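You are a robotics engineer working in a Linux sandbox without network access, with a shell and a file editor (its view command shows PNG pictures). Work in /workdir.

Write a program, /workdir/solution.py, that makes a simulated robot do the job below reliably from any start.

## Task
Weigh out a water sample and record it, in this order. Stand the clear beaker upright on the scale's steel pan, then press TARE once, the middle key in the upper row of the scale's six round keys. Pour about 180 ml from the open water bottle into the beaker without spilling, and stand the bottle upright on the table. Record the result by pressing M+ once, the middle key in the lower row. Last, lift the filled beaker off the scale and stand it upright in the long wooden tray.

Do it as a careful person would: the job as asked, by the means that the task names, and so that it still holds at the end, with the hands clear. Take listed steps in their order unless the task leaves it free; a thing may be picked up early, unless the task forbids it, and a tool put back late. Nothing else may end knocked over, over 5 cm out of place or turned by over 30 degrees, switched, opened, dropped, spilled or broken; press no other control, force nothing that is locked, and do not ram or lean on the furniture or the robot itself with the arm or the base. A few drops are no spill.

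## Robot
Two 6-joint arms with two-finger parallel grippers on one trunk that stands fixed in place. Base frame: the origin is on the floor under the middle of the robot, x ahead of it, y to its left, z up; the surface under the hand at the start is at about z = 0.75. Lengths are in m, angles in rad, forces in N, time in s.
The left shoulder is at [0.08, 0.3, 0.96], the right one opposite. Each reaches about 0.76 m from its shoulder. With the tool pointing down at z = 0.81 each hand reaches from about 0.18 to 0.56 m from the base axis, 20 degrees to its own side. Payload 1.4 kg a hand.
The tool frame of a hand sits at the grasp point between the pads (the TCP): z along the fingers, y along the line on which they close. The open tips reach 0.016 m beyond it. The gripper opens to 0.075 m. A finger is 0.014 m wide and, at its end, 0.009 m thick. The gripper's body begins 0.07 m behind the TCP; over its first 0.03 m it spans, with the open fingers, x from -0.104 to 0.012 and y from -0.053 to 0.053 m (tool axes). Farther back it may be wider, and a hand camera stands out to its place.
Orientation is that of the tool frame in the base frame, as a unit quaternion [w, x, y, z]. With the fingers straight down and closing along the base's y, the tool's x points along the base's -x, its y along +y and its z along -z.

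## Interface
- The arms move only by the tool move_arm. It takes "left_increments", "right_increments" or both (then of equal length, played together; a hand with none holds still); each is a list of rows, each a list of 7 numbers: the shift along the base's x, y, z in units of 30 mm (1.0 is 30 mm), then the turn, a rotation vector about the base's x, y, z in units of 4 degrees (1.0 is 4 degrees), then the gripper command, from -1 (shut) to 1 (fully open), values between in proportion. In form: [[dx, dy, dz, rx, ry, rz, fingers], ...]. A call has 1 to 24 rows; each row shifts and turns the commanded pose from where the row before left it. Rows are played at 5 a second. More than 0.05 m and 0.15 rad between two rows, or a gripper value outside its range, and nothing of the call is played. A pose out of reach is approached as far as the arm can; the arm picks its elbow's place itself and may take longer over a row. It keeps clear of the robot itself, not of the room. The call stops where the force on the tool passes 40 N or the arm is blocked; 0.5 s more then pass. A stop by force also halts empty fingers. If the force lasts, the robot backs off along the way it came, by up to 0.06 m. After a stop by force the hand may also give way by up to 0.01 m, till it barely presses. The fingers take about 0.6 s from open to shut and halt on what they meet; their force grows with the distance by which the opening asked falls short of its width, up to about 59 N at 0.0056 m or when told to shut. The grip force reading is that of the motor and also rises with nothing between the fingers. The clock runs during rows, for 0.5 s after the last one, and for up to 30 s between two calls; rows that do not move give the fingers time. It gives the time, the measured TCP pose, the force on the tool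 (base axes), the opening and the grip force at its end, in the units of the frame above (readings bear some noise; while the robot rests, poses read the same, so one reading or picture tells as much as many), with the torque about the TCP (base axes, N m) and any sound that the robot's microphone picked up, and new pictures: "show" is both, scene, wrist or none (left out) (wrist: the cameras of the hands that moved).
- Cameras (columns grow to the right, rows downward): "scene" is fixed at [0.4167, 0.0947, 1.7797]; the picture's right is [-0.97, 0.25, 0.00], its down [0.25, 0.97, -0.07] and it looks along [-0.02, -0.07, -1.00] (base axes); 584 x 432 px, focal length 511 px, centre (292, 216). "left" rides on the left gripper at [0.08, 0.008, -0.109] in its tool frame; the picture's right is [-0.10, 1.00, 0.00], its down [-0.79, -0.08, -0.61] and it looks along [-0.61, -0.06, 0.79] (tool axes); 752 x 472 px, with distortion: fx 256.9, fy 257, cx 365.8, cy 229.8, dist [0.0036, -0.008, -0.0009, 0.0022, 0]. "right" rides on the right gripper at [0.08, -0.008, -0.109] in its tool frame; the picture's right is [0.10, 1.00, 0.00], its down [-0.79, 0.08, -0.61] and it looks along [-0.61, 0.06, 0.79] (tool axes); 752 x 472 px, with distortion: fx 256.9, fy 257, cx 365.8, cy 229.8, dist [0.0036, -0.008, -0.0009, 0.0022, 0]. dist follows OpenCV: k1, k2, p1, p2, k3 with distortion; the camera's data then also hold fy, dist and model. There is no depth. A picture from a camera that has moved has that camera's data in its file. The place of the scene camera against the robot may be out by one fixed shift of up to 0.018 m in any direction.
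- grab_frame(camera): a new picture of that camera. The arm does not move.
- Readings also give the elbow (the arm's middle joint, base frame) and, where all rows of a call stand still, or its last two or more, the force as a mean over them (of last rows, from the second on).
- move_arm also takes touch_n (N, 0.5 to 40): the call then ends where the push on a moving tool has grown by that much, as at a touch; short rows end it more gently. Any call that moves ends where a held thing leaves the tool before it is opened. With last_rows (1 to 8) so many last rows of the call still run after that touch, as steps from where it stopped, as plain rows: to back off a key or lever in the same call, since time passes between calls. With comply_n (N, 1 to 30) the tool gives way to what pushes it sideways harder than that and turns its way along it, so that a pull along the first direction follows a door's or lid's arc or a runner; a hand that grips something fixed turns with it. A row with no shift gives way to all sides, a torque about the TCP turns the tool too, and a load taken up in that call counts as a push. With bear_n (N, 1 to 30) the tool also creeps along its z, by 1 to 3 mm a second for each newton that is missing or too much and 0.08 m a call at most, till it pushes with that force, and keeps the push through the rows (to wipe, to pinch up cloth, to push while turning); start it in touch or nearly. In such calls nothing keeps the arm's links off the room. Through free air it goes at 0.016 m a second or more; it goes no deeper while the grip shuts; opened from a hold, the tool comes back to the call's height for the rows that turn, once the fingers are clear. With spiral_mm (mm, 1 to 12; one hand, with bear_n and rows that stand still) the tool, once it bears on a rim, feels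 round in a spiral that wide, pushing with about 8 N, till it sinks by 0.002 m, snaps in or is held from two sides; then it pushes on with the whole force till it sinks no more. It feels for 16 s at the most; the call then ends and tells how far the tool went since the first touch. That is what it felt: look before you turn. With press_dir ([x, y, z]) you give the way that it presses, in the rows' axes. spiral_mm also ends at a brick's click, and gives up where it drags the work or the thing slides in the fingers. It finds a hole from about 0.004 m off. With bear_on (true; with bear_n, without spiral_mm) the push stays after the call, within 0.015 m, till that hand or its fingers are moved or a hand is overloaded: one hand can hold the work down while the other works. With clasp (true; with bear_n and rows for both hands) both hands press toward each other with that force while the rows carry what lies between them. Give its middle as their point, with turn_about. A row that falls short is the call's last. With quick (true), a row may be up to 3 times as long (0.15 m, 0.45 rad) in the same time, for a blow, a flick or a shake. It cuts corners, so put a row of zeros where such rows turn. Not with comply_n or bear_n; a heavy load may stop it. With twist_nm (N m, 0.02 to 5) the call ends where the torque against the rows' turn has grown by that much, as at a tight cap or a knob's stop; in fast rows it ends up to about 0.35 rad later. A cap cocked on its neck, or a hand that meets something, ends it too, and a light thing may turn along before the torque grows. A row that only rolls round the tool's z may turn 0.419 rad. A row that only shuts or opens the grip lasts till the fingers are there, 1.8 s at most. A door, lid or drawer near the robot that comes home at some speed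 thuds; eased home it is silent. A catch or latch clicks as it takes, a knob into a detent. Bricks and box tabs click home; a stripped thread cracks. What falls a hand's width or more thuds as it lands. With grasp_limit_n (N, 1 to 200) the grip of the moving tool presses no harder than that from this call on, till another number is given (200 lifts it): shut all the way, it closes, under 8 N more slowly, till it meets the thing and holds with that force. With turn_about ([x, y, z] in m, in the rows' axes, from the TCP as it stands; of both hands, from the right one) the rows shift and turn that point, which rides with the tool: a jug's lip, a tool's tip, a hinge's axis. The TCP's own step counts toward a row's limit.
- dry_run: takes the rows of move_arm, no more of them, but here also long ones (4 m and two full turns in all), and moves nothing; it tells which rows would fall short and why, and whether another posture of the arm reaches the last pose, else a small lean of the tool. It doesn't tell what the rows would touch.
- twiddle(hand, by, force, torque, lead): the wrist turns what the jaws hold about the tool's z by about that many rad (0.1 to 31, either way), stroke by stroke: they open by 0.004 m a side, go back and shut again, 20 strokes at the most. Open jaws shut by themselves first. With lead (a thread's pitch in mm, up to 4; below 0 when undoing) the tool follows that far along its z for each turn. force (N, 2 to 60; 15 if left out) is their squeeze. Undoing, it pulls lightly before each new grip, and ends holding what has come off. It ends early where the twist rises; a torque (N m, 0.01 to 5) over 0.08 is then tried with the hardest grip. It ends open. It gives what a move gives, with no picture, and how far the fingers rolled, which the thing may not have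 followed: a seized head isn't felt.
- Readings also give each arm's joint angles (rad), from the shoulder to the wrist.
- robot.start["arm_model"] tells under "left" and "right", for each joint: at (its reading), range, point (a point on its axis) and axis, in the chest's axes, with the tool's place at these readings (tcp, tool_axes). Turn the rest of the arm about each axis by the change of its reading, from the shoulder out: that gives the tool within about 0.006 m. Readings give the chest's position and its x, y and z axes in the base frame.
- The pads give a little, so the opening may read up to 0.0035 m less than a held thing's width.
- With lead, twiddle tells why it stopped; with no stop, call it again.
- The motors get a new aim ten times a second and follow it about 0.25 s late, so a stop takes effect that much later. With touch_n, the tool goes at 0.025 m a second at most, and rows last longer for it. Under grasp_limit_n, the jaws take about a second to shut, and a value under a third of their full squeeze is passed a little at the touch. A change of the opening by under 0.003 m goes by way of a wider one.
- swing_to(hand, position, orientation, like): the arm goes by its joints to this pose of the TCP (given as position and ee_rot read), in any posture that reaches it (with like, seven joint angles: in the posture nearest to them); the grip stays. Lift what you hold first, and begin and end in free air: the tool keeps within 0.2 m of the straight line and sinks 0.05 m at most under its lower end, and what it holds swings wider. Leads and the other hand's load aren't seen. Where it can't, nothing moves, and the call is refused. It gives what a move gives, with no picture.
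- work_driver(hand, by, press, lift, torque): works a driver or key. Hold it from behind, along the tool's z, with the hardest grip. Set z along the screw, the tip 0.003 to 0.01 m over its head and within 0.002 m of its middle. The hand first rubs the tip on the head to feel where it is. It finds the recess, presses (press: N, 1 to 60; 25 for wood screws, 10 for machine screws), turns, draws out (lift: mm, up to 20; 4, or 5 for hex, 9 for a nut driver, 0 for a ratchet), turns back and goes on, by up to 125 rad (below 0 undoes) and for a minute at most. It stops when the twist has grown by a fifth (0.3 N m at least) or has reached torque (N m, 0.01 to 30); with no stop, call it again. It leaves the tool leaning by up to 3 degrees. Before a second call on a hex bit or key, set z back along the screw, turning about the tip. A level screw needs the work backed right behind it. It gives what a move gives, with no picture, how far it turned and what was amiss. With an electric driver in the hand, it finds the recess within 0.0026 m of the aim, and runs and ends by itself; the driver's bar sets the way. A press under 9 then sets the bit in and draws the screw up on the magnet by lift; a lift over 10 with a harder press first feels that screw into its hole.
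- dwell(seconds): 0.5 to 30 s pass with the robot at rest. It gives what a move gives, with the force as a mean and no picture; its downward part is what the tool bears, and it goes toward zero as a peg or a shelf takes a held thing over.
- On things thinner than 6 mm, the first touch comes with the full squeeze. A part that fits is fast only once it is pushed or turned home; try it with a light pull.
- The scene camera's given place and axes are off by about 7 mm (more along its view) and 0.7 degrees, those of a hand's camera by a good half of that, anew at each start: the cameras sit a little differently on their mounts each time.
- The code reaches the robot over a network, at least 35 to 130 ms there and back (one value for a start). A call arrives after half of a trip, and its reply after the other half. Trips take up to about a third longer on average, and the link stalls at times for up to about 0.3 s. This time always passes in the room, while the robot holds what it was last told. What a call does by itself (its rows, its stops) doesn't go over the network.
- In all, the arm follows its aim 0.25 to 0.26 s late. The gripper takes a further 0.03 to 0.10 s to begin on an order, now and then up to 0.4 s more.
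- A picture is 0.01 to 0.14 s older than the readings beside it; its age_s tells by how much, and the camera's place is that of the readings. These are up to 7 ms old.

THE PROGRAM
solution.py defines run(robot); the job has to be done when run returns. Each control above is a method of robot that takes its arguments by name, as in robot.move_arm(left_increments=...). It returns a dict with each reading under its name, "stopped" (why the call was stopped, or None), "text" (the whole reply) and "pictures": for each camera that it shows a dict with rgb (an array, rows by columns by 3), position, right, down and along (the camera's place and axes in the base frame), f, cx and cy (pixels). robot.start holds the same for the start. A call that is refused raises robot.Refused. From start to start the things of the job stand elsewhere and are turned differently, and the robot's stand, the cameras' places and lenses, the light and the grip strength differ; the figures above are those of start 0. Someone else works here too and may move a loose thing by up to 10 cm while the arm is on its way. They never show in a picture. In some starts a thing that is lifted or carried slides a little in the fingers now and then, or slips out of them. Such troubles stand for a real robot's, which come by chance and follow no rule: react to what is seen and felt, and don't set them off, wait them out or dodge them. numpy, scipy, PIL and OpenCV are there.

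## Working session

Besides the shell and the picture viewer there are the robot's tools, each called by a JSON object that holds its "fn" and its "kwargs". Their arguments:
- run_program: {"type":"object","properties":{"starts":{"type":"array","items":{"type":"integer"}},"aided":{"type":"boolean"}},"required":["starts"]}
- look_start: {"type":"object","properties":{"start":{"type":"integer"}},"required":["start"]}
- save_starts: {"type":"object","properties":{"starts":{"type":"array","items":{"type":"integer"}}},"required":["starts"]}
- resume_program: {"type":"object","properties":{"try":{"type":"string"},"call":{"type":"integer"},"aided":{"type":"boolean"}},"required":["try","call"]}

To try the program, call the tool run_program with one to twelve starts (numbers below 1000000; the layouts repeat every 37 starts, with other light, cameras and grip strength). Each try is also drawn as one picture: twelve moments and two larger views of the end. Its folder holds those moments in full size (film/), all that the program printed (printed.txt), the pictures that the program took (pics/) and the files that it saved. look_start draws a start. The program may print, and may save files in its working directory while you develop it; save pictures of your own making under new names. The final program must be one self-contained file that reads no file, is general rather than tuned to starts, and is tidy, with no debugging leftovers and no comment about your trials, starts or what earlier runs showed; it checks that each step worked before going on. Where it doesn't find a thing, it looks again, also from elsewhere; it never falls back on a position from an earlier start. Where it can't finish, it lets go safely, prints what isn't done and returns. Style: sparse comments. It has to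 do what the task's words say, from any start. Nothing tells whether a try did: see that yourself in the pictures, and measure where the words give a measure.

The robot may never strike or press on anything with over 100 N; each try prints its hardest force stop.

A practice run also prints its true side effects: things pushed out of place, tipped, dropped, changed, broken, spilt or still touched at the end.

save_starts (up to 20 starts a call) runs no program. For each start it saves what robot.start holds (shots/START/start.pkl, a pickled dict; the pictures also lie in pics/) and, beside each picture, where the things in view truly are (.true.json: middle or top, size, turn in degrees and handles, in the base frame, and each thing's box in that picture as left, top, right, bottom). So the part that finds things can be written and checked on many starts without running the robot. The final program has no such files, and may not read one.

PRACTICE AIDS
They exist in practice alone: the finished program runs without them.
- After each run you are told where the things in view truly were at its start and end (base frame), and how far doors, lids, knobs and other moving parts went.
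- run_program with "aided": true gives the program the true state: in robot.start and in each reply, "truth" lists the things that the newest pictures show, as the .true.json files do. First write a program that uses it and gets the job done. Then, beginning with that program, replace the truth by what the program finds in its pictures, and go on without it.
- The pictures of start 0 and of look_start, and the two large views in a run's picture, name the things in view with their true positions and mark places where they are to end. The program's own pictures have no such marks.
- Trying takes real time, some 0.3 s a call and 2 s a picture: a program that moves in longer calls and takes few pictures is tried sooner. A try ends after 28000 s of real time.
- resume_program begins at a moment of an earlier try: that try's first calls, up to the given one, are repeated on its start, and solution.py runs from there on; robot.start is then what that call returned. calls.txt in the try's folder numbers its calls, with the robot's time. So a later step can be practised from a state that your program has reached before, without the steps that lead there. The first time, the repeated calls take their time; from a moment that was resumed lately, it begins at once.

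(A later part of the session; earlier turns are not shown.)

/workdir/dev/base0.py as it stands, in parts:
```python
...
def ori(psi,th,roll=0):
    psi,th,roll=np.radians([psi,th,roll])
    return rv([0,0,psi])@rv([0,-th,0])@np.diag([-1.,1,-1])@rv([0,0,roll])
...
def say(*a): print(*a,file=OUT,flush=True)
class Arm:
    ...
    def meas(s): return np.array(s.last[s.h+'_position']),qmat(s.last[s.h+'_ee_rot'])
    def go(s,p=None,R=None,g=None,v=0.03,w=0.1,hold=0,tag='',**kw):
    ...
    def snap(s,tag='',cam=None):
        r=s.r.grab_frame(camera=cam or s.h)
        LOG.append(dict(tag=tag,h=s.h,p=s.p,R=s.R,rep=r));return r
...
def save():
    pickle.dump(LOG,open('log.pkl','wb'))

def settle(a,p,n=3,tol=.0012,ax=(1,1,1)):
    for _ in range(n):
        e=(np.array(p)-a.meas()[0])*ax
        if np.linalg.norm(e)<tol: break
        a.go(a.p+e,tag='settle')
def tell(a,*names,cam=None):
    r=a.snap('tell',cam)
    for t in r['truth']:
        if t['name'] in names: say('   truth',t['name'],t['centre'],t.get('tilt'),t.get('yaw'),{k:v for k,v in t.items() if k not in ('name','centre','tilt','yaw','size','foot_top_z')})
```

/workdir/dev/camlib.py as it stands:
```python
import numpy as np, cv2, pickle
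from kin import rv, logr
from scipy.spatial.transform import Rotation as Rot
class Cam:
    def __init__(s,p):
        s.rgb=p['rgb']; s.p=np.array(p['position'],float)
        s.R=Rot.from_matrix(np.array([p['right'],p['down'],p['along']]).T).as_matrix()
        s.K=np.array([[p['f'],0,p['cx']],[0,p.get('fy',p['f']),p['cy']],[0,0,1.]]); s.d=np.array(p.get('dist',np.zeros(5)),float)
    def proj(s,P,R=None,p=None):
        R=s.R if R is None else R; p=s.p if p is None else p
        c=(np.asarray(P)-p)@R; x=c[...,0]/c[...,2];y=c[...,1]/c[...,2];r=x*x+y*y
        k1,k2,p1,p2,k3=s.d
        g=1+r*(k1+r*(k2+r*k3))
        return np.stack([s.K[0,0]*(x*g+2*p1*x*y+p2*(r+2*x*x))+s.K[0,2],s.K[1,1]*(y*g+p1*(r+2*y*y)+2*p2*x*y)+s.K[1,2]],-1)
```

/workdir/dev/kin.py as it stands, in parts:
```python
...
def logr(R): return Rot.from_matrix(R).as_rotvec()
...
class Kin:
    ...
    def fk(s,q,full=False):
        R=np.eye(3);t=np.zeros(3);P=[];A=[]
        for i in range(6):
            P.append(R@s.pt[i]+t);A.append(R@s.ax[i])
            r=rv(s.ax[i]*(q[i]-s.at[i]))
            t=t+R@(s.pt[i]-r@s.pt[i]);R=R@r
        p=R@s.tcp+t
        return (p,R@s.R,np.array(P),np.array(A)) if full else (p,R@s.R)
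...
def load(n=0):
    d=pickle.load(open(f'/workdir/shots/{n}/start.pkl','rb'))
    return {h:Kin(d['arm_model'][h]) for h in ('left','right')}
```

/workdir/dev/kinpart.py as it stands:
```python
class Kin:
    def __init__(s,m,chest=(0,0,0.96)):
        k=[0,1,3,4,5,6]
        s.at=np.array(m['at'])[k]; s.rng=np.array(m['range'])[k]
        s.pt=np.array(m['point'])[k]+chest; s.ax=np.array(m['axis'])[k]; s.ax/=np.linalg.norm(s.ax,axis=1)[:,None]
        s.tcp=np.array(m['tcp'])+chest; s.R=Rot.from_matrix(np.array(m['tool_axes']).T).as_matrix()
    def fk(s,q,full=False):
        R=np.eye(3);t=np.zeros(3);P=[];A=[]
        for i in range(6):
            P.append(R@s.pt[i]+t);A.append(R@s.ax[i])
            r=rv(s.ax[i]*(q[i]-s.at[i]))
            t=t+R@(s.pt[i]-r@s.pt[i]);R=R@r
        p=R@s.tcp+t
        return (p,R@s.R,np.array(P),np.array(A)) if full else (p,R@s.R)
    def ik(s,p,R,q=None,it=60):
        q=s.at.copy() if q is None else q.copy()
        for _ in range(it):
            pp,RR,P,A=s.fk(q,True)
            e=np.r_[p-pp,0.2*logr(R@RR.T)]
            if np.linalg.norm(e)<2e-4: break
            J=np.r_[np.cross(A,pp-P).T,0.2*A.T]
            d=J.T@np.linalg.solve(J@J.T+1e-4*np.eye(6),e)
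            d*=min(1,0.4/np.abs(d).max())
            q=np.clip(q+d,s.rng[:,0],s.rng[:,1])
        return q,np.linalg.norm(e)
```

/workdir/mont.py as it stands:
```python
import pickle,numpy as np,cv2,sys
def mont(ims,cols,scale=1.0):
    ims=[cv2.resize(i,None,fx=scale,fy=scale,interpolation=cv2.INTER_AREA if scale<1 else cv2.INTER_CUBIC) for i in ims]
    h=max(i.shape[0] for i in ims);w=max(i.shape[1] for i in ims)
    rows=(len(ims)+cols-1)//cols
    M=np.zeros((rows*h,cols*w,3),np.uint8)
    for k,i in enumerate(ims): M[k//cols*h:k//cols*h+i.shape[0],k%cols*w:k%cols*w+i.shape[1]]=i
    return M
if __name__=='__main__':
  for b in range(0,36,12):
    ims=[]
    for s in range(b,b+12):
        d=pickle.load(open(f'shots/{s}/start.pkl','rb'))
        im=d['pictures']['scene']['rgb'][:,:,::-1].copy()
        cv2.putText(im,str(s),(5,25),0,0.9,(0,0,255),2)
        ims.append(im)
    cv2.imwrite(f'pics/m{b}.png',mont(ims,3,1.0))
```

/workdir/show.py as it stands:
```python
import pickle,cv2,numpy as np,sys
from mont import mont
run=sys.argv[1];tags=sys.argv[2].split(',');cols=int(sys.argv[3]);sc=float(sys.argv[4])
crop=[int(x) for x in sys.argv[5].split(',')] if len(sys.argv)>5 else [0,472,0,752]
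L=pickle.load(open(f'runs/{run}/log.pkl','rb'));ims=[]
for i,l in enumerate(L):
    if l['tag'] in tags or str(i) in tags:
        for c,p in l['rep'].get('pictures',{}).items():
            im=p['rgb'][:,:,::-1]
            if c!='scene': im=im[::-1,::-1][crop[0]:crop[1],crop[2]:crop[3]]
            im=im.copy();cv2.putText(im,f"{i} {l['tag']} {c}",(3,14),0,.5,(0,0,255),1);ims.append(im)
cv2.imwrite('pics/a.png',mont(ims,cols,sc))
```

View /workdir/pics/a.png

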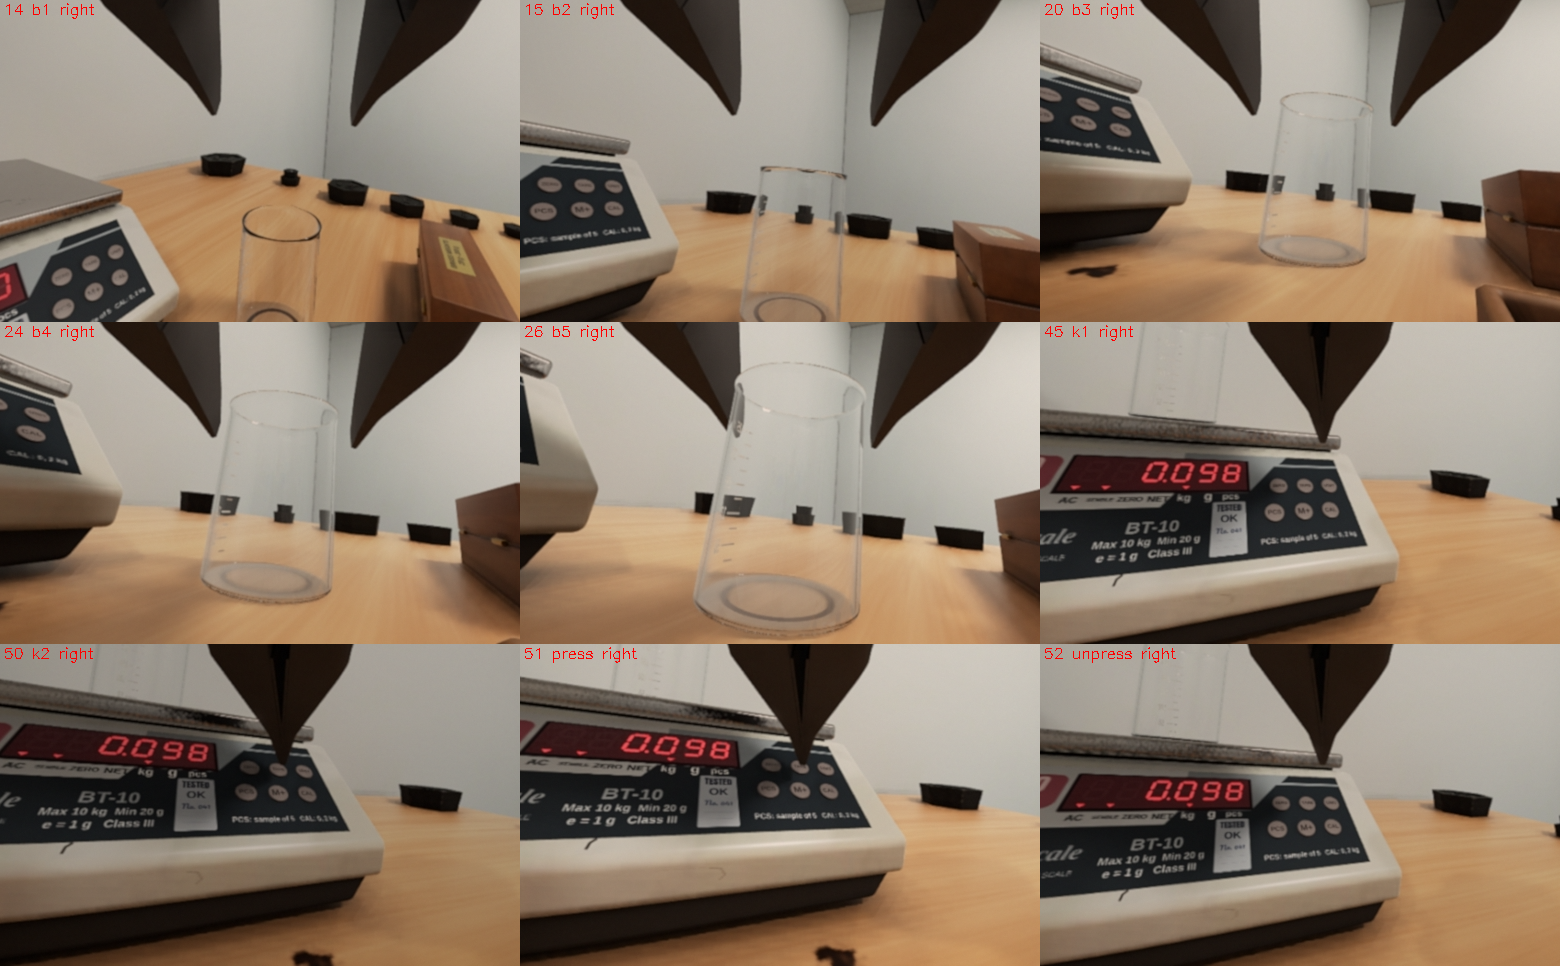

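```bash
cd /workdir/dev; cat > t13.py <<'E'
from kin import *
np.set_printoptions(precision=2,suppress=True,linewidth=200)
K=load()['left']
for z in (.872,.96):
  for th in (90,80,70):
    s=''
    for d in (.26,.29,.32,.35,.38,.42,.5,.6):
        q,e=K.ik(np.array([.08+d,.3,z]),ori(0,th),np.array([0,.3,2.3,-.3,1.57,0]),200)
        s+=' %.2f:%s'%(d,str(q[1:4]) if e<1e-3 else '   ---   ')
    print(z,th,s)
E
python3 t13.py
cat > e4.py <<'E'
def run(robot):
    L,R=Arm(robot,'left'),Arm(robot,'right');R.g=-1
    key=np.array([.65,.047,.821]);W=np.array([.386,-.048,.856])
    try:
        n=np.array([0,-.625,.78]);Rk=ori(62,58);tip=Rk[:,2]*.016
        R.go(key-tip+n*.03,Rk)
        R.go(key-tip+n*.012,v=.005,show='wrist',tag='k')
        for i in range(12):
            R.go(R.p-n*.002,v=.005,show='wrist',tag='k');say('   tip',((R.meas()[0]+tip-key)@np.array([[1,0,0],[0,.78,.625],n]).T*1000).round(1),[t['now'] for t in R.last['truth'] if t['name']=='tare key'])
        R.go(R.p+n*.04,v=.01,tag='unpress',show='wrist')
        R.go([.58,-.03,.96],ori(80,42),tag='look',show='wrist')
        psi=-48;h=np.array([np.cos(np.radians(psi)),np.sin(np.radians(psi)),0]);G=np.r_[W[:2],.872];Rg=ori(psi,88)
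        L.go(G-.1*h+[0,0,.1],ori(psi,60),show='wrist',tag='w1')
        L.go(G-.08*h+[0,0,.005],Rg);settle(L,G-.08*h);L.snap('w2')
        L.go(L.p+.04*h,v=.01);settle(L,G-.04*h);L.snap('w3')
        L.go(L.p+.04*h,v=.01);settle(L,G);L.snap('w4')
        L.go(g=-1,hold=4,tag='close');tell(L,'water bottle')
        L.go(L.p+[0,0,.05],v=.01,tag='lift');tell(L,'water bottle')
        L.go(L.p+[0,0,.1],v=.015,tag='lift');tell(L,'water bottle')
        L.go([.5,.26,1.03],ori(0,88),v=.015,w=.05,tag='carry');tell(L,'water bottle',cam='right')
    finally: save()
E
cat base0.py kinpart.py e4.py > ../solution.py
```

```text
0.872 90  0.26:   ---    0.29:   ---    0.32:   ---    0.35:   ---    0.38:   ---    0.42:   ---    0.50:[ 0.74  2.31 -1.48] 0.60:[ 0.92  1.83 -1.18]
0.872 80  0.26:   ---    0.29:   ---    0.32:   ---    0.35:[ 0.35  2.91 -1.52] 0.38:[ 0.39  2.79 -1.43] 0.42:[ 0.45  2.63 -1.33] 0.50:[ 0.6   2.28 -1.13] 0.60:[ 0.83  1.78 -0.86]
0.872 70  0.26:   ---    0.29:[-0.12  3.05 -1.01] 0.32:[ 0.01  2.94 -1.02] 0.35:[ 0.11  2.82 -1.01] 0.38:[ 0.2   2.7  -0.98] 0.42:[ 0.3   2.54 -0.92] 0.50:[ 0.51  2.18 -0.77] 0.60:[ 0.79  1.67 -0.53]
0.96 90  0.26:   ---    0.29:   ---    0.32:[-0.2   3.03 -1.26] 0.35:[-0.06  2.92 -1.3 ] 0.38:[ 0.06  2.81 -1.3 ] 0.42:[ 0.18  2.65 -1.26] 0.50:[ 0.41  2.31 -1.15] 0.60:[ 0.68  1.83 -0.93]
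0.96 80  0.26:[-0.92  3.03 -0.37] 0.29:[-0.64  2.98 -0.59] 0.32:[-0.42  2.9  -0.73] 0.35:[-0.25  2.8  -0.81] 0.38:[-0.11  2.7  -0.85] 0.42:[ 0.05  2.55 -0.85] 0.50:[ 0.31  2.22 -0.78] 0.60:[ 0.62  1.72 -0.6 ]
0.96 70  0.26:[-0.85  2.86 -0.1 ] 0.29:[-0.64  2.81 -0.25] 0.32:[-0.46  2.73 -0.36] 0.35:[-0.3   2.65 -0.43] 0.38:[-0.16  2.55 -0.47] 0.42:[-0.    2.4  -0.48] 0.50:[ 0.28  2.07 -0.43] 0.60:[ 0.62  1.56 -0.26]
```

{"fn": "resume_program", "kwargs": {"try": "005_start35", "call": 53, "aided": true}}

```text
start 35: the program ran to its end; ended at 105 s after 40 calls; force stops 0; side effects: water is still touched; picture: runs/006_start35/film.png
truly, at the start (base frame, m): lab beaker middle [0.747, -0.061, 0.797], turned -168.0 degrees; weighing surface top [0.588, 0.177, 0.857], turned 0.0 degrees; tare key middle [0.65, 0.047, 0.821], slid to -0.0 (shut 0.0, open 0.001); water bottle middle [0.386, -0.048, 0.856], turned 150.0 degrees; work table top [0.807, -0.2, 0.75], turned 0.0 degrees; memory plus key middle [0.645, 0.032, 0.809], slid to -0.0 (shut 0.0, open 0.001); weight tray top [0.54, -0.21, 0.756], turned 0.0 degrees; steel weighing bowl middle [0.45, -0.35, 0.774], turned 0.0 degrees; scale power switch middle [0.47, 0.141, 0.805], turned to 12.0 degrees (shut -12.0, open 12.0); wooden weight tray middle [0.54, -0.21, 0.758], turned 0.0 degrees; steel scale pan middle [0.588, 0.177, 0.851], turned 0.0 degrees; bench scale middle [0.588, 0.151, 0.802], turned 0.0 degrees; ballast tub middle [0.528, -0.512, 0.793], turned 28.0 degrees; nut middle [0.703, -0.337, 0.758], turned 13.0 degrees; nut middle [0.713, -0.351, 0.758], turned 31.0 degrees; soup spoon middle [0.625, -0.55, 0.759], turned 79.0 degrees
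truly, at the end (base frame, m): lab beaker middle [0.559, 0.149, 0.904], turned -151.0 degrees; tare key middle [0.65, 0.047, 0.821], slid to -0.0 (shut 0.0, open 0.001); water bottle middle [0.487, 0.26, 0.971], turned -164.0 degrees; work table top [0.807, -0.2, 0.75], turned 0.0 degrees; memory plus key middle [0.645, 0.032, 0.809], slid to -0.0 (shut 0.0, open 0.001); zero key middle [0.632, 0.047, 0.821], slid to -0.0 (shut 0.0, open 0.001); pieces key middle [0.627, 0.032, 0.809], slid to -0.0 (shut 0.0, open 0.001); unit key middle [0.668, 0.047, 0.821], slid to -0.0 (shut 0.0, open 0.001); cal key middle [0.663, 0.032, 0.809], slid to -0.0 (shut 0.0, open 0.001); steel scale pan middle [0.588, 0.177, 0.851], turned 0.0 degrees; bench scale middle [0.588, 0.151, 0.802], turned 0.0 degrees; wooden weight tray middle [0.54, -0.21, 0.758], turned 0.0 degrees; weight case lid middle [0.85, -0.21, 0.8], turned to -0.0 degrees (shut 0.0, open 105.0); wooden weight case middle [0.85, -0.21, 0.765], turned 0.0 degrees; nut middle [0.703, -0.337, 0.758], turned 13.0 degrees; nut middle [0.722, -0.336, 0.758], turned 51.0 degrees
truly, parts that move: tare key slides from 0 (shut) to 1 (open) mm: -0 at the start, -0 to -0 on the way, -0 at the end; memory plus key slides from 0 (shut) to 1 (open) mm: -0 at the start, -0 to -0 on the way, -0 at the end; scale power switch turns from -12 (shut) to 12 (open) degrees: 12 at the start, 12 to 12 on the way, 12 at the end; zero key slides from 0 (shut) to 1 (open) mm: -0 at the start, -0 to -0 on the way, -0 at the end; pieces key slides from 0 (shut) to 1 (open) mm: -0 at the start, -0 to -0 on the way, -0 at the end; unit key slides from 0 (shut) to 1 (open) mm: -0 at the start, -0 to -0 on the way, -0 at the end; cal key slides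 from 0 (shut) to 1 (open) mm: -0 at the start, -0 to -0 on the way, -0 at the end; weight case lid turns from 0 (shut) to 105 (open) degrees: -0 at the start, -0 to -0 on the way, -0 at the end
```

```bash
cd /workdir; cat runs/006_start35/out.txt | cut -c1-170; python3 show.py 006_start35 1,5,9,13,look,w1,w2,w4,tell 4 .6 
```

```text
 right t 63.7 cmd [0.6436 0.0163 0.8529] err mm [ 2.5 -7.   8.2] deg [ 0.  -0.3 -0.2] F [6.0, 1.7, -0.9] gap 0.0
k right t 65.1 cmd [0.6436 0.0275 0.8388] err mm [-2.  -5.  12.8] deg [ 0.2 -0.1  0.5] F [-4.4, -1.9, 0.8] gap 0.0
k right t 65.9 cmd [0.6436 0.0288 0.8373] err mm [-0.9 -4.3 12.9] deg [ 0.3 -0.2  0.5] F [-15.9, -7.3, 1.0] gap 0.0
   tip [-0.9  4.7 22.7] [-0.0]
k right t 66.8 cmd [0.6436 0.03   0.8357] err mm [-1.  -5.1 13.2] deg [ 0.2 -0.2  0.4] F [-7.0, -3.0, 1.1] gap 0.0
   tip [-1.   4.2 21.5] [-0.0]
k right t 67.6 cmd [0.6436 0.0313 0.8342] err mm [-1.  -4.7 14.9] deg [ 0.3 -0.5  0.6] F [-5.2, -2.3, 1.0] gap 0.0
   tip [-1.   5.7 20.6] [-0.0]
k right t 68.5 cmd [0.6436 0.0325 0.8326] err mm [-1.3 -5.2 12.5] deg [ 0.2 -0.1  0.6] F [-4.9, -2.3, 2.2] gap 0.0
   tip [-1.3  3.7 17. ] [-0.0]
k right t 69.3 cmd [0.6436 0.0338 0.831 ] err mm [-1.2 -4.4 13.2] deg [ 0.3 -0.3  0.5] F [0.4, -1.0, 1.1] gap 0.0
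   tip [-1.2  4.8 15. ] [-0.0]
k right t 70.1 cmd [0.6436 0.035  0.8295] err mm [-1.6 -4.  12.4] deg [ 0.3 -0.3  0.5] F [-6.2, -3.4, 0.0] gap 0.0
   tip [-1.6  4.6 12.2] [-0.0]
k right t 71.0 cmd [0.6436 0.0363 0.8279] err mm [-1.6 -4.3 13.6] deg [ 0.3 -0.3  0.5] F [-5.8, -2.6, 0.5] gap 0.0
   tip [-1.6  5.2 11.3] [-0.0]
k right t 71.8 cmd [0.6436 0.0375 0.8264] err mm [-1.2 -4.4 11.3] deg [ 0.3 -0.3  0.5] F [-6.6, -4.2, 0.8] gap 0.0
   tip [-1.2  3.6  7.6] [-0.0]
k right t 72.7 cmd [0.6436 0.0388 0.8248] err mm [-0.7 -2.7 12.5] deg [ 0.4 -0.3  0.5] F [-14.7, -6.9, 1.6] gap 0.0
   tip [-0.7  5.7  5.4] [-0.0]
k right t 73.5 cmd [0.6436 0.04   0.8232] err mm [-0.6 -3.6 14.7] deg [ 0.4 -0.4  0.6] F [-4.6, -2.6, 0.9] gap 0.0
   tip [-0.6  6.3  5.7] [-0.0]
k right t 74.4 cmd [0.6436 0.0413 0.8217] err mm [-1.1 -4.1 14. ] deg [ 0.4 -0.4  0.6] F [-5.7, -2.1, 2.1] gap 0.0
   tip [-1.1  5.6  3.5] [-0.0]
k right t 75.2 cmd [0.6436 0.0425 0.8201] err mm [-1.  -4.8 12.6] deg [ 0.3 -0.3  0.5] F [-8.1, -3.6, 2.0] gap 0.0
   tip [-1.   4.1  0.8] [-0.0]
unpress right t 76.6 cmd [0.6436 0.0175 0.8513] err mm [-0.8  0.1 -1.3] deg [-0.   0.2  0.1] F [7.0, 3.9, -0.9] gap 0.0
   >> right hand out of reach, approached as far as the arm can: row 4 (row 4: the arm is stretched; short by 0.028 m and 0.087 rad)
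look right t 78.2 cmd [ 0.58 -0.03  0.96] err mm [ 25.   20.4 -22.2] deg [ 6.6 -3.9 -6.8] F [-1.7, 0.8, 2.2] gap 0.0
w1 left t 80.4 cmd [0.3191 0.0263 0.972 ] err mm [-0.9  5.8 -3.7] deg [0.5 0.8 0.7] F [-2.3, 3.2, -1.3] gap 0.075
   >> left hand out of reach, approached as far as the arm can: row 5 (row 5: joint 4 at its end (1 is at the shoulder); short by 0.014 m and 0.07 rad)
 left t 82.1 cmd [0.3325 0.0115 0.877 ] err mm [-1.1  0.5 15.1] deg [2.7 2.4 0.2] F [-2.6, 0.6, 4.2] gap 0.075
   >> left hand out of reach, approached as far as the arm can: row 1 (row 1: joint 4 at its end (1 is at the shoulder); short by 0.017 m and 0.0 rad)
settle left t 82.9 cmd [0.3325 0.0115 0.872 ] err mm [-1.7  1.  14.6] deg [0.4 0.5 0. ] F [-1.4, -1.5, -4.2] gap 0.075
   >> left hand out of reach, approached as far as the arm can: row 1 (row 1: joint 4 at its end (1 is at the shoulder); short by 0.013 m and 0.0 rad)
settle left t 83.7 cmd [0.3325 0.0115 0.872 ] err mm [-2.2  1.  11.7] deg [ 0.4  0.3 -0.3] F [-1.4, 0.8, 2.3] gap 0.075
   >> left hand out of reach, approached as far as the arm can: row 1 (row 1: joint 4 at its end (1 is at the shoulder); short by 0.009 m and 0.0 rad)
settle left t 84.6 cmd [0.3325 0.0115 0.872 ] err mm [-1.3 -0.7 10. ] deg [ 0.   0.1 -0. ] F [-1.7, 1.3, 5.6] gap 0.075
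 left t 86.5 cmd [ 0.358  -0.0189  0.882 ] err mm [1.5 1.  4.1] deg [-0.5 -0.5  0.1] F [-3.4, 1.7, 2.8] gap 0.075
settle left t 87.4 cmd [ 0.3577 -0.0193  0.8679] err mm [1.1 1.1 0.2] deg [0.1 0.1 0.1] F [-2.7, 1.5, 5.5] gap 0.075
settle left t 88.2 cmd [ 0.3581 -0.0194  0.8718] err mm [ 0.9  1.5 -3.3] deg [0.2 0.3 0.1] F [-0.5, -1.3, -7.1] gap 0.075
settle left t 89.1 cmd [ 0.3584 -0.0197  0.8753] err mm [ 0.2  0.9 -4.2] deg [ 0.3  0.2 -0. ] F [0.9, -0.4, -5.8] gap 0.075
 left t 90.9 cmd [ 0.3851 -0.0495  0.8753] err mm [1.2 2.3 5.2] deg [-0.5 -0.6  0.1] F [-1.9, 1.2, 2.7] gap 0.075
settle left t 91.7 cmd [ 0.3848 -0.0503  0.8668] err mm [0.5 2.9 0.2] deg [ 0.3  0.2 -0. ] F [-1.5, 0.3, 2.5] gap 0.075
settle left t 92.5 cmd [ 0.3855 -0.0509  0.8718] err mm [ 0.1  4.3 -6.3] deg [0.6 0.5 0.2] F [0.6, -0.1, -4.1] gap 0.075
settle left t 93.3 cmd [ 0.3859 -0.0523  0.8783] err mm [ 0.8  4.3 -4. ] deg [0.2 0.2 0.1] F [-0.2, 0.2, -3.4] gap 0.075
close left t 95.8 cmd [ 0.3859 -0.0523  0.8783] err mm [ 1.9  3.7 -3.2] deg [0.3 0.2 0.4] F [-0.7, 1.3, 0.2] gap 0.055
   truth water bottle [0.385, -0.05, 0.857] 1 150.0 {}
lift left t 97.7 cmd [ 0.3859 -0.0523  0.9283] err mm [ -8.1  13.5 -42. ] deg [5.9 5.6 0.4] F [0.2, 0.9, -8.8] gap 0.055
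   truth water bottle [0.373, -0.039, 0.866] 6 149.0 {}
lift left t 99.9 cmd [ 0.3859 -0.0523  1.0283] err mm [ -4.3  11.1 -46.7] deg [6.  5.7 0.1] F [0.0, -0.3, -6.7] gap 0.055
   truth water bottle [0.376, -0.042, 0.962] 6 149.0 {}
carry left t 105.2 cmd [0.5  0.26 1.03] err mm [-10.3   1.5 -43.3] deg [ 1.6  8.5 -0.4] F [-2.0, -0.4, -3.2] gap 0.055
   truth water bottle [0.487, 0.26, 0.971] 2 -164.0 {}
```

View /workdir/pics/a.png

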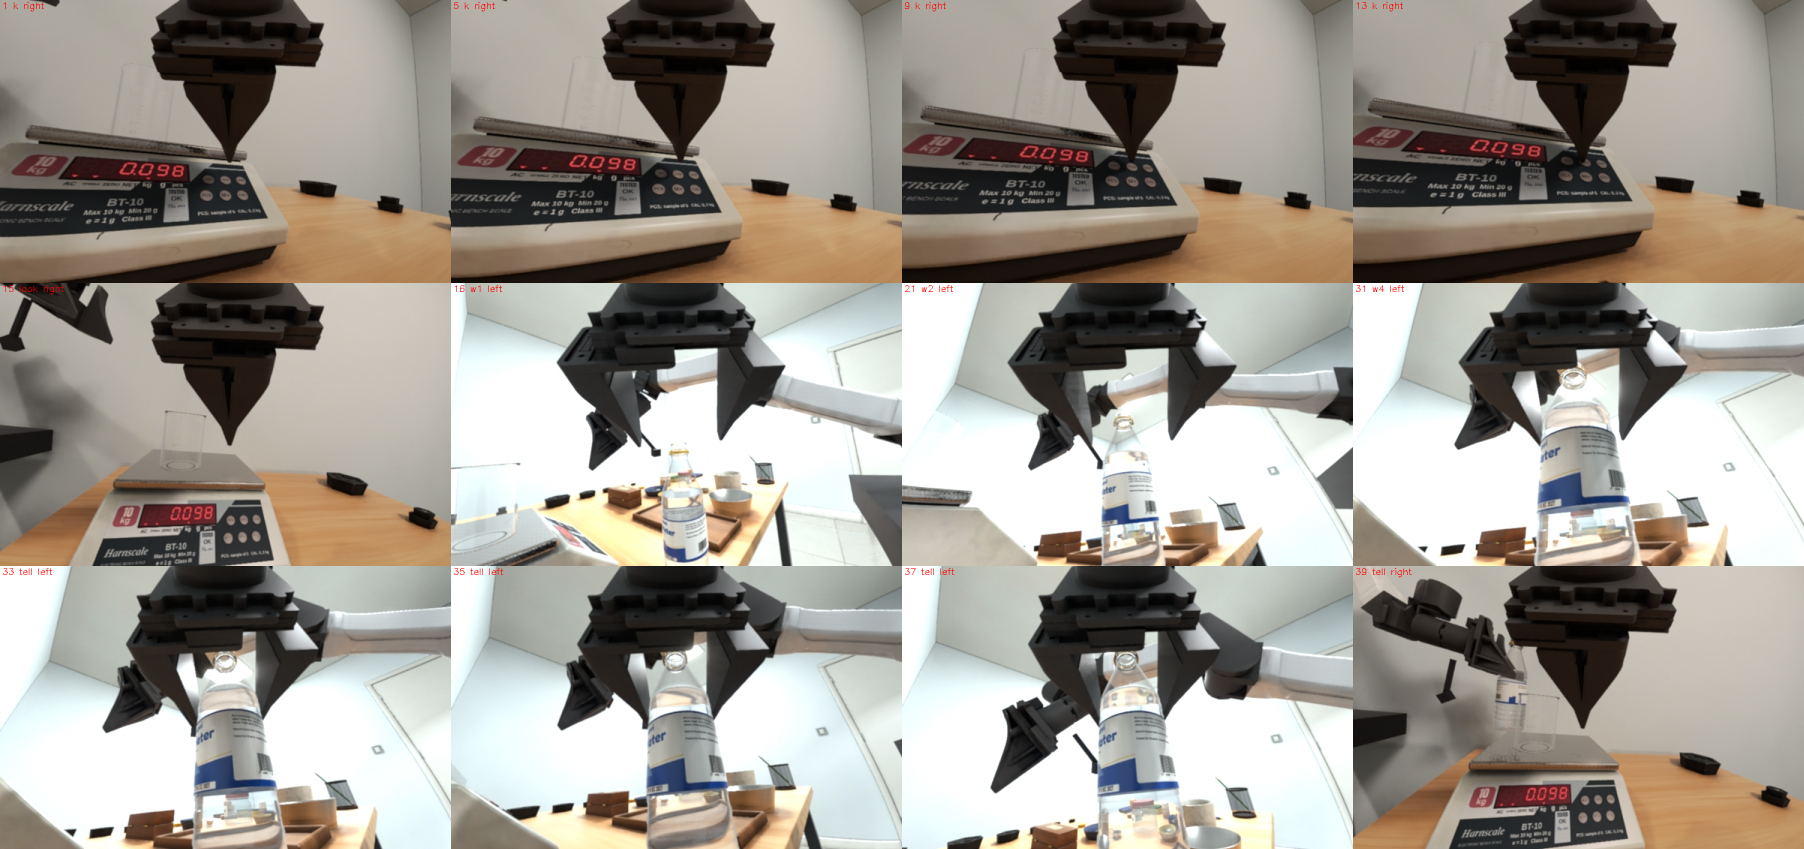

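```bash
cd /workdir/dev; cat > t14.py <<'E'
from camlib import *
from kin import *
from scipy.optimize import least_squares
np.set_printoptions(precision=2,suppress=True,linewidth=200)
res=pickle.load(open('cal2.pkl','rb'))
for s in (35,33):
    K=load(s)['right'];D=[]
    for s_,M,pt,rep in res:
        if s_!=s: continue
        q=np.array(rep['right_joint angles'])[[0,1,3,4,5,6]];p,R,P,A=K.fk(q,True)
        J=np.r_[np.cross(A,p-P).T,A.T]
        com=p+R@[-.044,0,-.12]
        tau=np.einsum('ij,ij->i',A,np.cross(com-P,[0,0,-1.]))
        D.append((J,R,np.r_[pt-rep['right_position'],logr(M)],tau,np.array(rep['right_ft_force']),q))
    for name in ('tool','joint','joint+mount','joint+mount+sag'):
        rows=[];y=[]
        for J,R,e,tau,F,q in D:
            Mt=np.block([[R,np.zeros((3,3))],[np.zeros((3,3)),R]])
            X=np.c_[J*.05*(name!='tool'),Mt*np.array([.003]*3+[.007]*3)*(20 if name=='tool' else 'mount' in name),J*tau*.1*('sag' in name)]
            w=np.array([1/.002]*3+[1/.007]*3);rows.append(X*w[:,None]);y.append(e*w)
        X=np.vstack(rows);y=np.concatenate(y)
        x=np.linalg.solve(X.T@X+np.eye(18),X.T@y);r=(y-X@x).reshape(-1,6)
        print(s,name,'res',r.std(0)*[2,2,2,.4,.4,.4],'q',np.degrees(x[:6]*.05),'mount',x[6:9]*3,'sag',np.degrees(x[12:]*.1))
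    if s==33:
        for (J,R,e,tau,F,q),rr in zip(D,r): print(rr*[2,2,2,.4,.4,.4],F,q)
K=load(35)['left']
for l in pickle.load(open('../runs/006_start35/log.pkl','rb'))[31:]:
    r=l['rep'];h='left'
    if h+'_position' not in r: continue
    q=np.array(r[h+'_joint angles'])[[0,1,3,4,5,6]];p,R,P,A=K.fk(q,True)
    qc,e=K.ik(l['p'],l['R'],q);tau=np.einsum('ij,ij->i',A,np.cross(p-P,[0,0,-1.]))
    print(l['tag'],np.degrees(qc-q),tau,r['left_grip_force'])
E
python3 t14.py
```

```text
35 tool res [0.86 1.51 0.86 0.29 0.21 0.26] q [0. 0. 0. 0. 0. 0.] mount [0.03 0.09 0.  ] sag [0. 0. 0. 0. 0. 0.]
35 joint res [1.32 1.51 1.2  0.13 0.13 0.19] q [ 0.   -1.16  2.3  -2.03 -0.31  0.4 ] mount [0. 0. 0.] sag [0. 0. 0. 0. 0. 0.]
35 joint+mount res [0.65 1.36 1.16 0.14 0.13 0.2 ] q [-0.12 -1.08  1.44 -1.13 -0.26  0.25] mount [1.66 1.3  2.81] sag [0. 0. 0. 0. 0. 0.]
35 joint+mount+sag res [0.66 1.29 0.7  0.14 0.14 0.2 ] q [-0.17 -2.56  1.81 -1.2  -0.32  0.22] mount [1.66 1.1  3.64] sag [ 0.    2.77 -0.52  0.81  0.17  0.  ]
33 tool res [2.38 1.56 4.61 1.14 0.6  0.44] q [0. 0. 0. 0. 0. 0.] mount [0.62 0.08 0.27] sag [0. 0. 0. 0. 0. 0.]
33 joint res [2.1  2.07 4.21 0.17 0.6  0.17] q [-1.1   2.4  -2.02  3.01 -2.07  2.67] mount [0. 0. 0.] sag [0. 0. 0. 0. 0. 0.]
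33 joint+mount res [2.   1.71 4.06 0.19 0.6  0.17] q [-0.97  1.51 -1.43  3.12 -1.91  2.76] mount [ 1.69 -2.59  3.95] sag [0. 0. 0. 0. 0. 0.]
33 joint+mount+sag res [1.95 1.68 3.91 0.19 0.6  0.17] q [-0.93  2.98 -1.23  3.01 -1.72  2.77] mount [ 1.76 -1.99  3.22] sag [ 0.   -2.54 -2.01  5.05 -1.69  0.  ]
[-1.7   1.62 -0.34  0.12 -0.17  0.02] [0.  2.  2.4] [ 0.14  0.32  1.57  0.43  0.96 -0.48]
[ 1.03 -1.35  1.73  0.06 -0.06 -0.37] [-6.9 -0.2 -1.4] [ 0.21  0.77  0.95  1.04  0.93 -0.94]
[-0.77 -0.57 -2.44  0.17 -0.19 -0.23] [5.1 0.9 1.7] [ 0.28  0.4   1.3   0.77  1.37 -0.22]
[ 1.16  2.47  1.91 -0.35  0.09  0.26] [-5.8 -0.9 -3.8] [ 0.27  0.6   1.01  1.01  1.32 -0.51]
[-0.71  1.11 -0.74  0.01 -0.08  0.09] [4.8 0.5 0.7] [ 0.26  0.45  1.35  0.72  1.1  -0.51]
[ 0.17 -1.27 -0.57 -0.08  0.08 -0.16] [-6.6 -1.7 -1.7] [ 0.3   0.61  1.19  0.59  1.26 -0.56]
[ -4.35   0.68 -13.6   -0.34   2.26  -0.04] [-14.1  -1.5  -5.4] [ 0.2   0.88  0.6   1.05  0.86 -0.78]
[ 5.26  2.35  8.42  0.19 -1.24  0.22] [ 4.9 -0.3  0.8] [ 0.19  0.74  1.15  0.57  0.96 -0.49]
[-0.   -2.14  0.39  0.07 -0.04 -0.19] [ 1.6 -0.3 -0.8] [ 0.22  0.38  1.74  0.3   0.91 -0.76]
[ 1.6  -1.87 -1.46 -0.57  0.42 -0.04] [-12.3  -7.2  -5.5] [ 0.44  0.85  0.72  0.97  1.37 -0.31]
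[ 0.32 -0.46 -0.41 -0.14 -0.    0.05] [ 2.5  1.4 -1.6] [ 0.42  0.69  0.96  1.01  1.09 -0.78]
[-0.22  1.09  0.41  0.06 -0.23  0.06] [-0.3 -0.8  2.2] [ 0.3   0.68  0.79  1.18  1.22 -0.6 ]
[-0.98  0.87 -0.16 -0.09 -0.01  0.2 ] [ 0.5  0.4 -0.8] [ 0.28  0.54  1.51  0.38  1.13 -0.69]
[ 0.16  1.69 -1.31  0.03  0.23  0.21] [-6.9 -0.5 -2.1] [ 0.24  0.77  1.07  0.47  1.01 -0.71]
[ 2.18 -2.66  2.1   0.09  0.05 -0.19] [-0.4 -1.1  0. ] [ 0.3   0.81  0.83  1.28  1.03 -1.11]
[ 0.37 -1.63 -0.58  0.04 -0.13 -0.16] [6.7 1.1 2.4] [ 0.35  0.5   1.25  0.89  1.31 -0.46]
[-2.1   1.43 -1.76  0.01 -0.23  0.12] [3.9 0.1 0.9] [ 0.26  0.2   1.73  0.34  1.18 -0.37]
[ 2.06 -2.88  1.78  0.16  0.02 -0.17] [-7.4 -2.6 -3. ] [ 0.35  0.8   0.83  1.21  1.07 -1.13]
[-1.22  0.27 -1.46 -0.08 -0.06  0.12] [ 4.5  1.2 -0.3] [ 0.3   0.33  1.82  0.07  1.32 -0.16]
[1.16 0.36 3.06 0.05 0.08 0.03] [-4.1  0.5 -0.4] [ 0.18  0.81  1.01  1.09  0.64 -1.22]
[ 3.01  2.54  4.97  0.09 -0.61  0.2 ] [11.8  2.1  1.9] [ 0.17  0.95  0.83  0.6   0.82 -0.57]
close [ 0.49 -0.27 -0.18  0.14  0.18  0.07] [ 0.    0.46  0.32  0.23  0.   -0.  ] 51.4
lift [ 0.49 -1.84 -1.08 -5.13  0.12  0.06] [ 0.    0.44  0.35  0.22  0.   -0.  ] 50.6
lift [ 0.66 -2.17 -1.32 -4.79  0.41  0.06] [ 0.    0.45  0.43  0.22  0.   -0.  ] 50.5
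carry [ 0.19 -1.37 -1.11 -6.17  0.35  0.41] [ 0.    0.41  0.43  0.23 -0.    0.  ] 50.8
```

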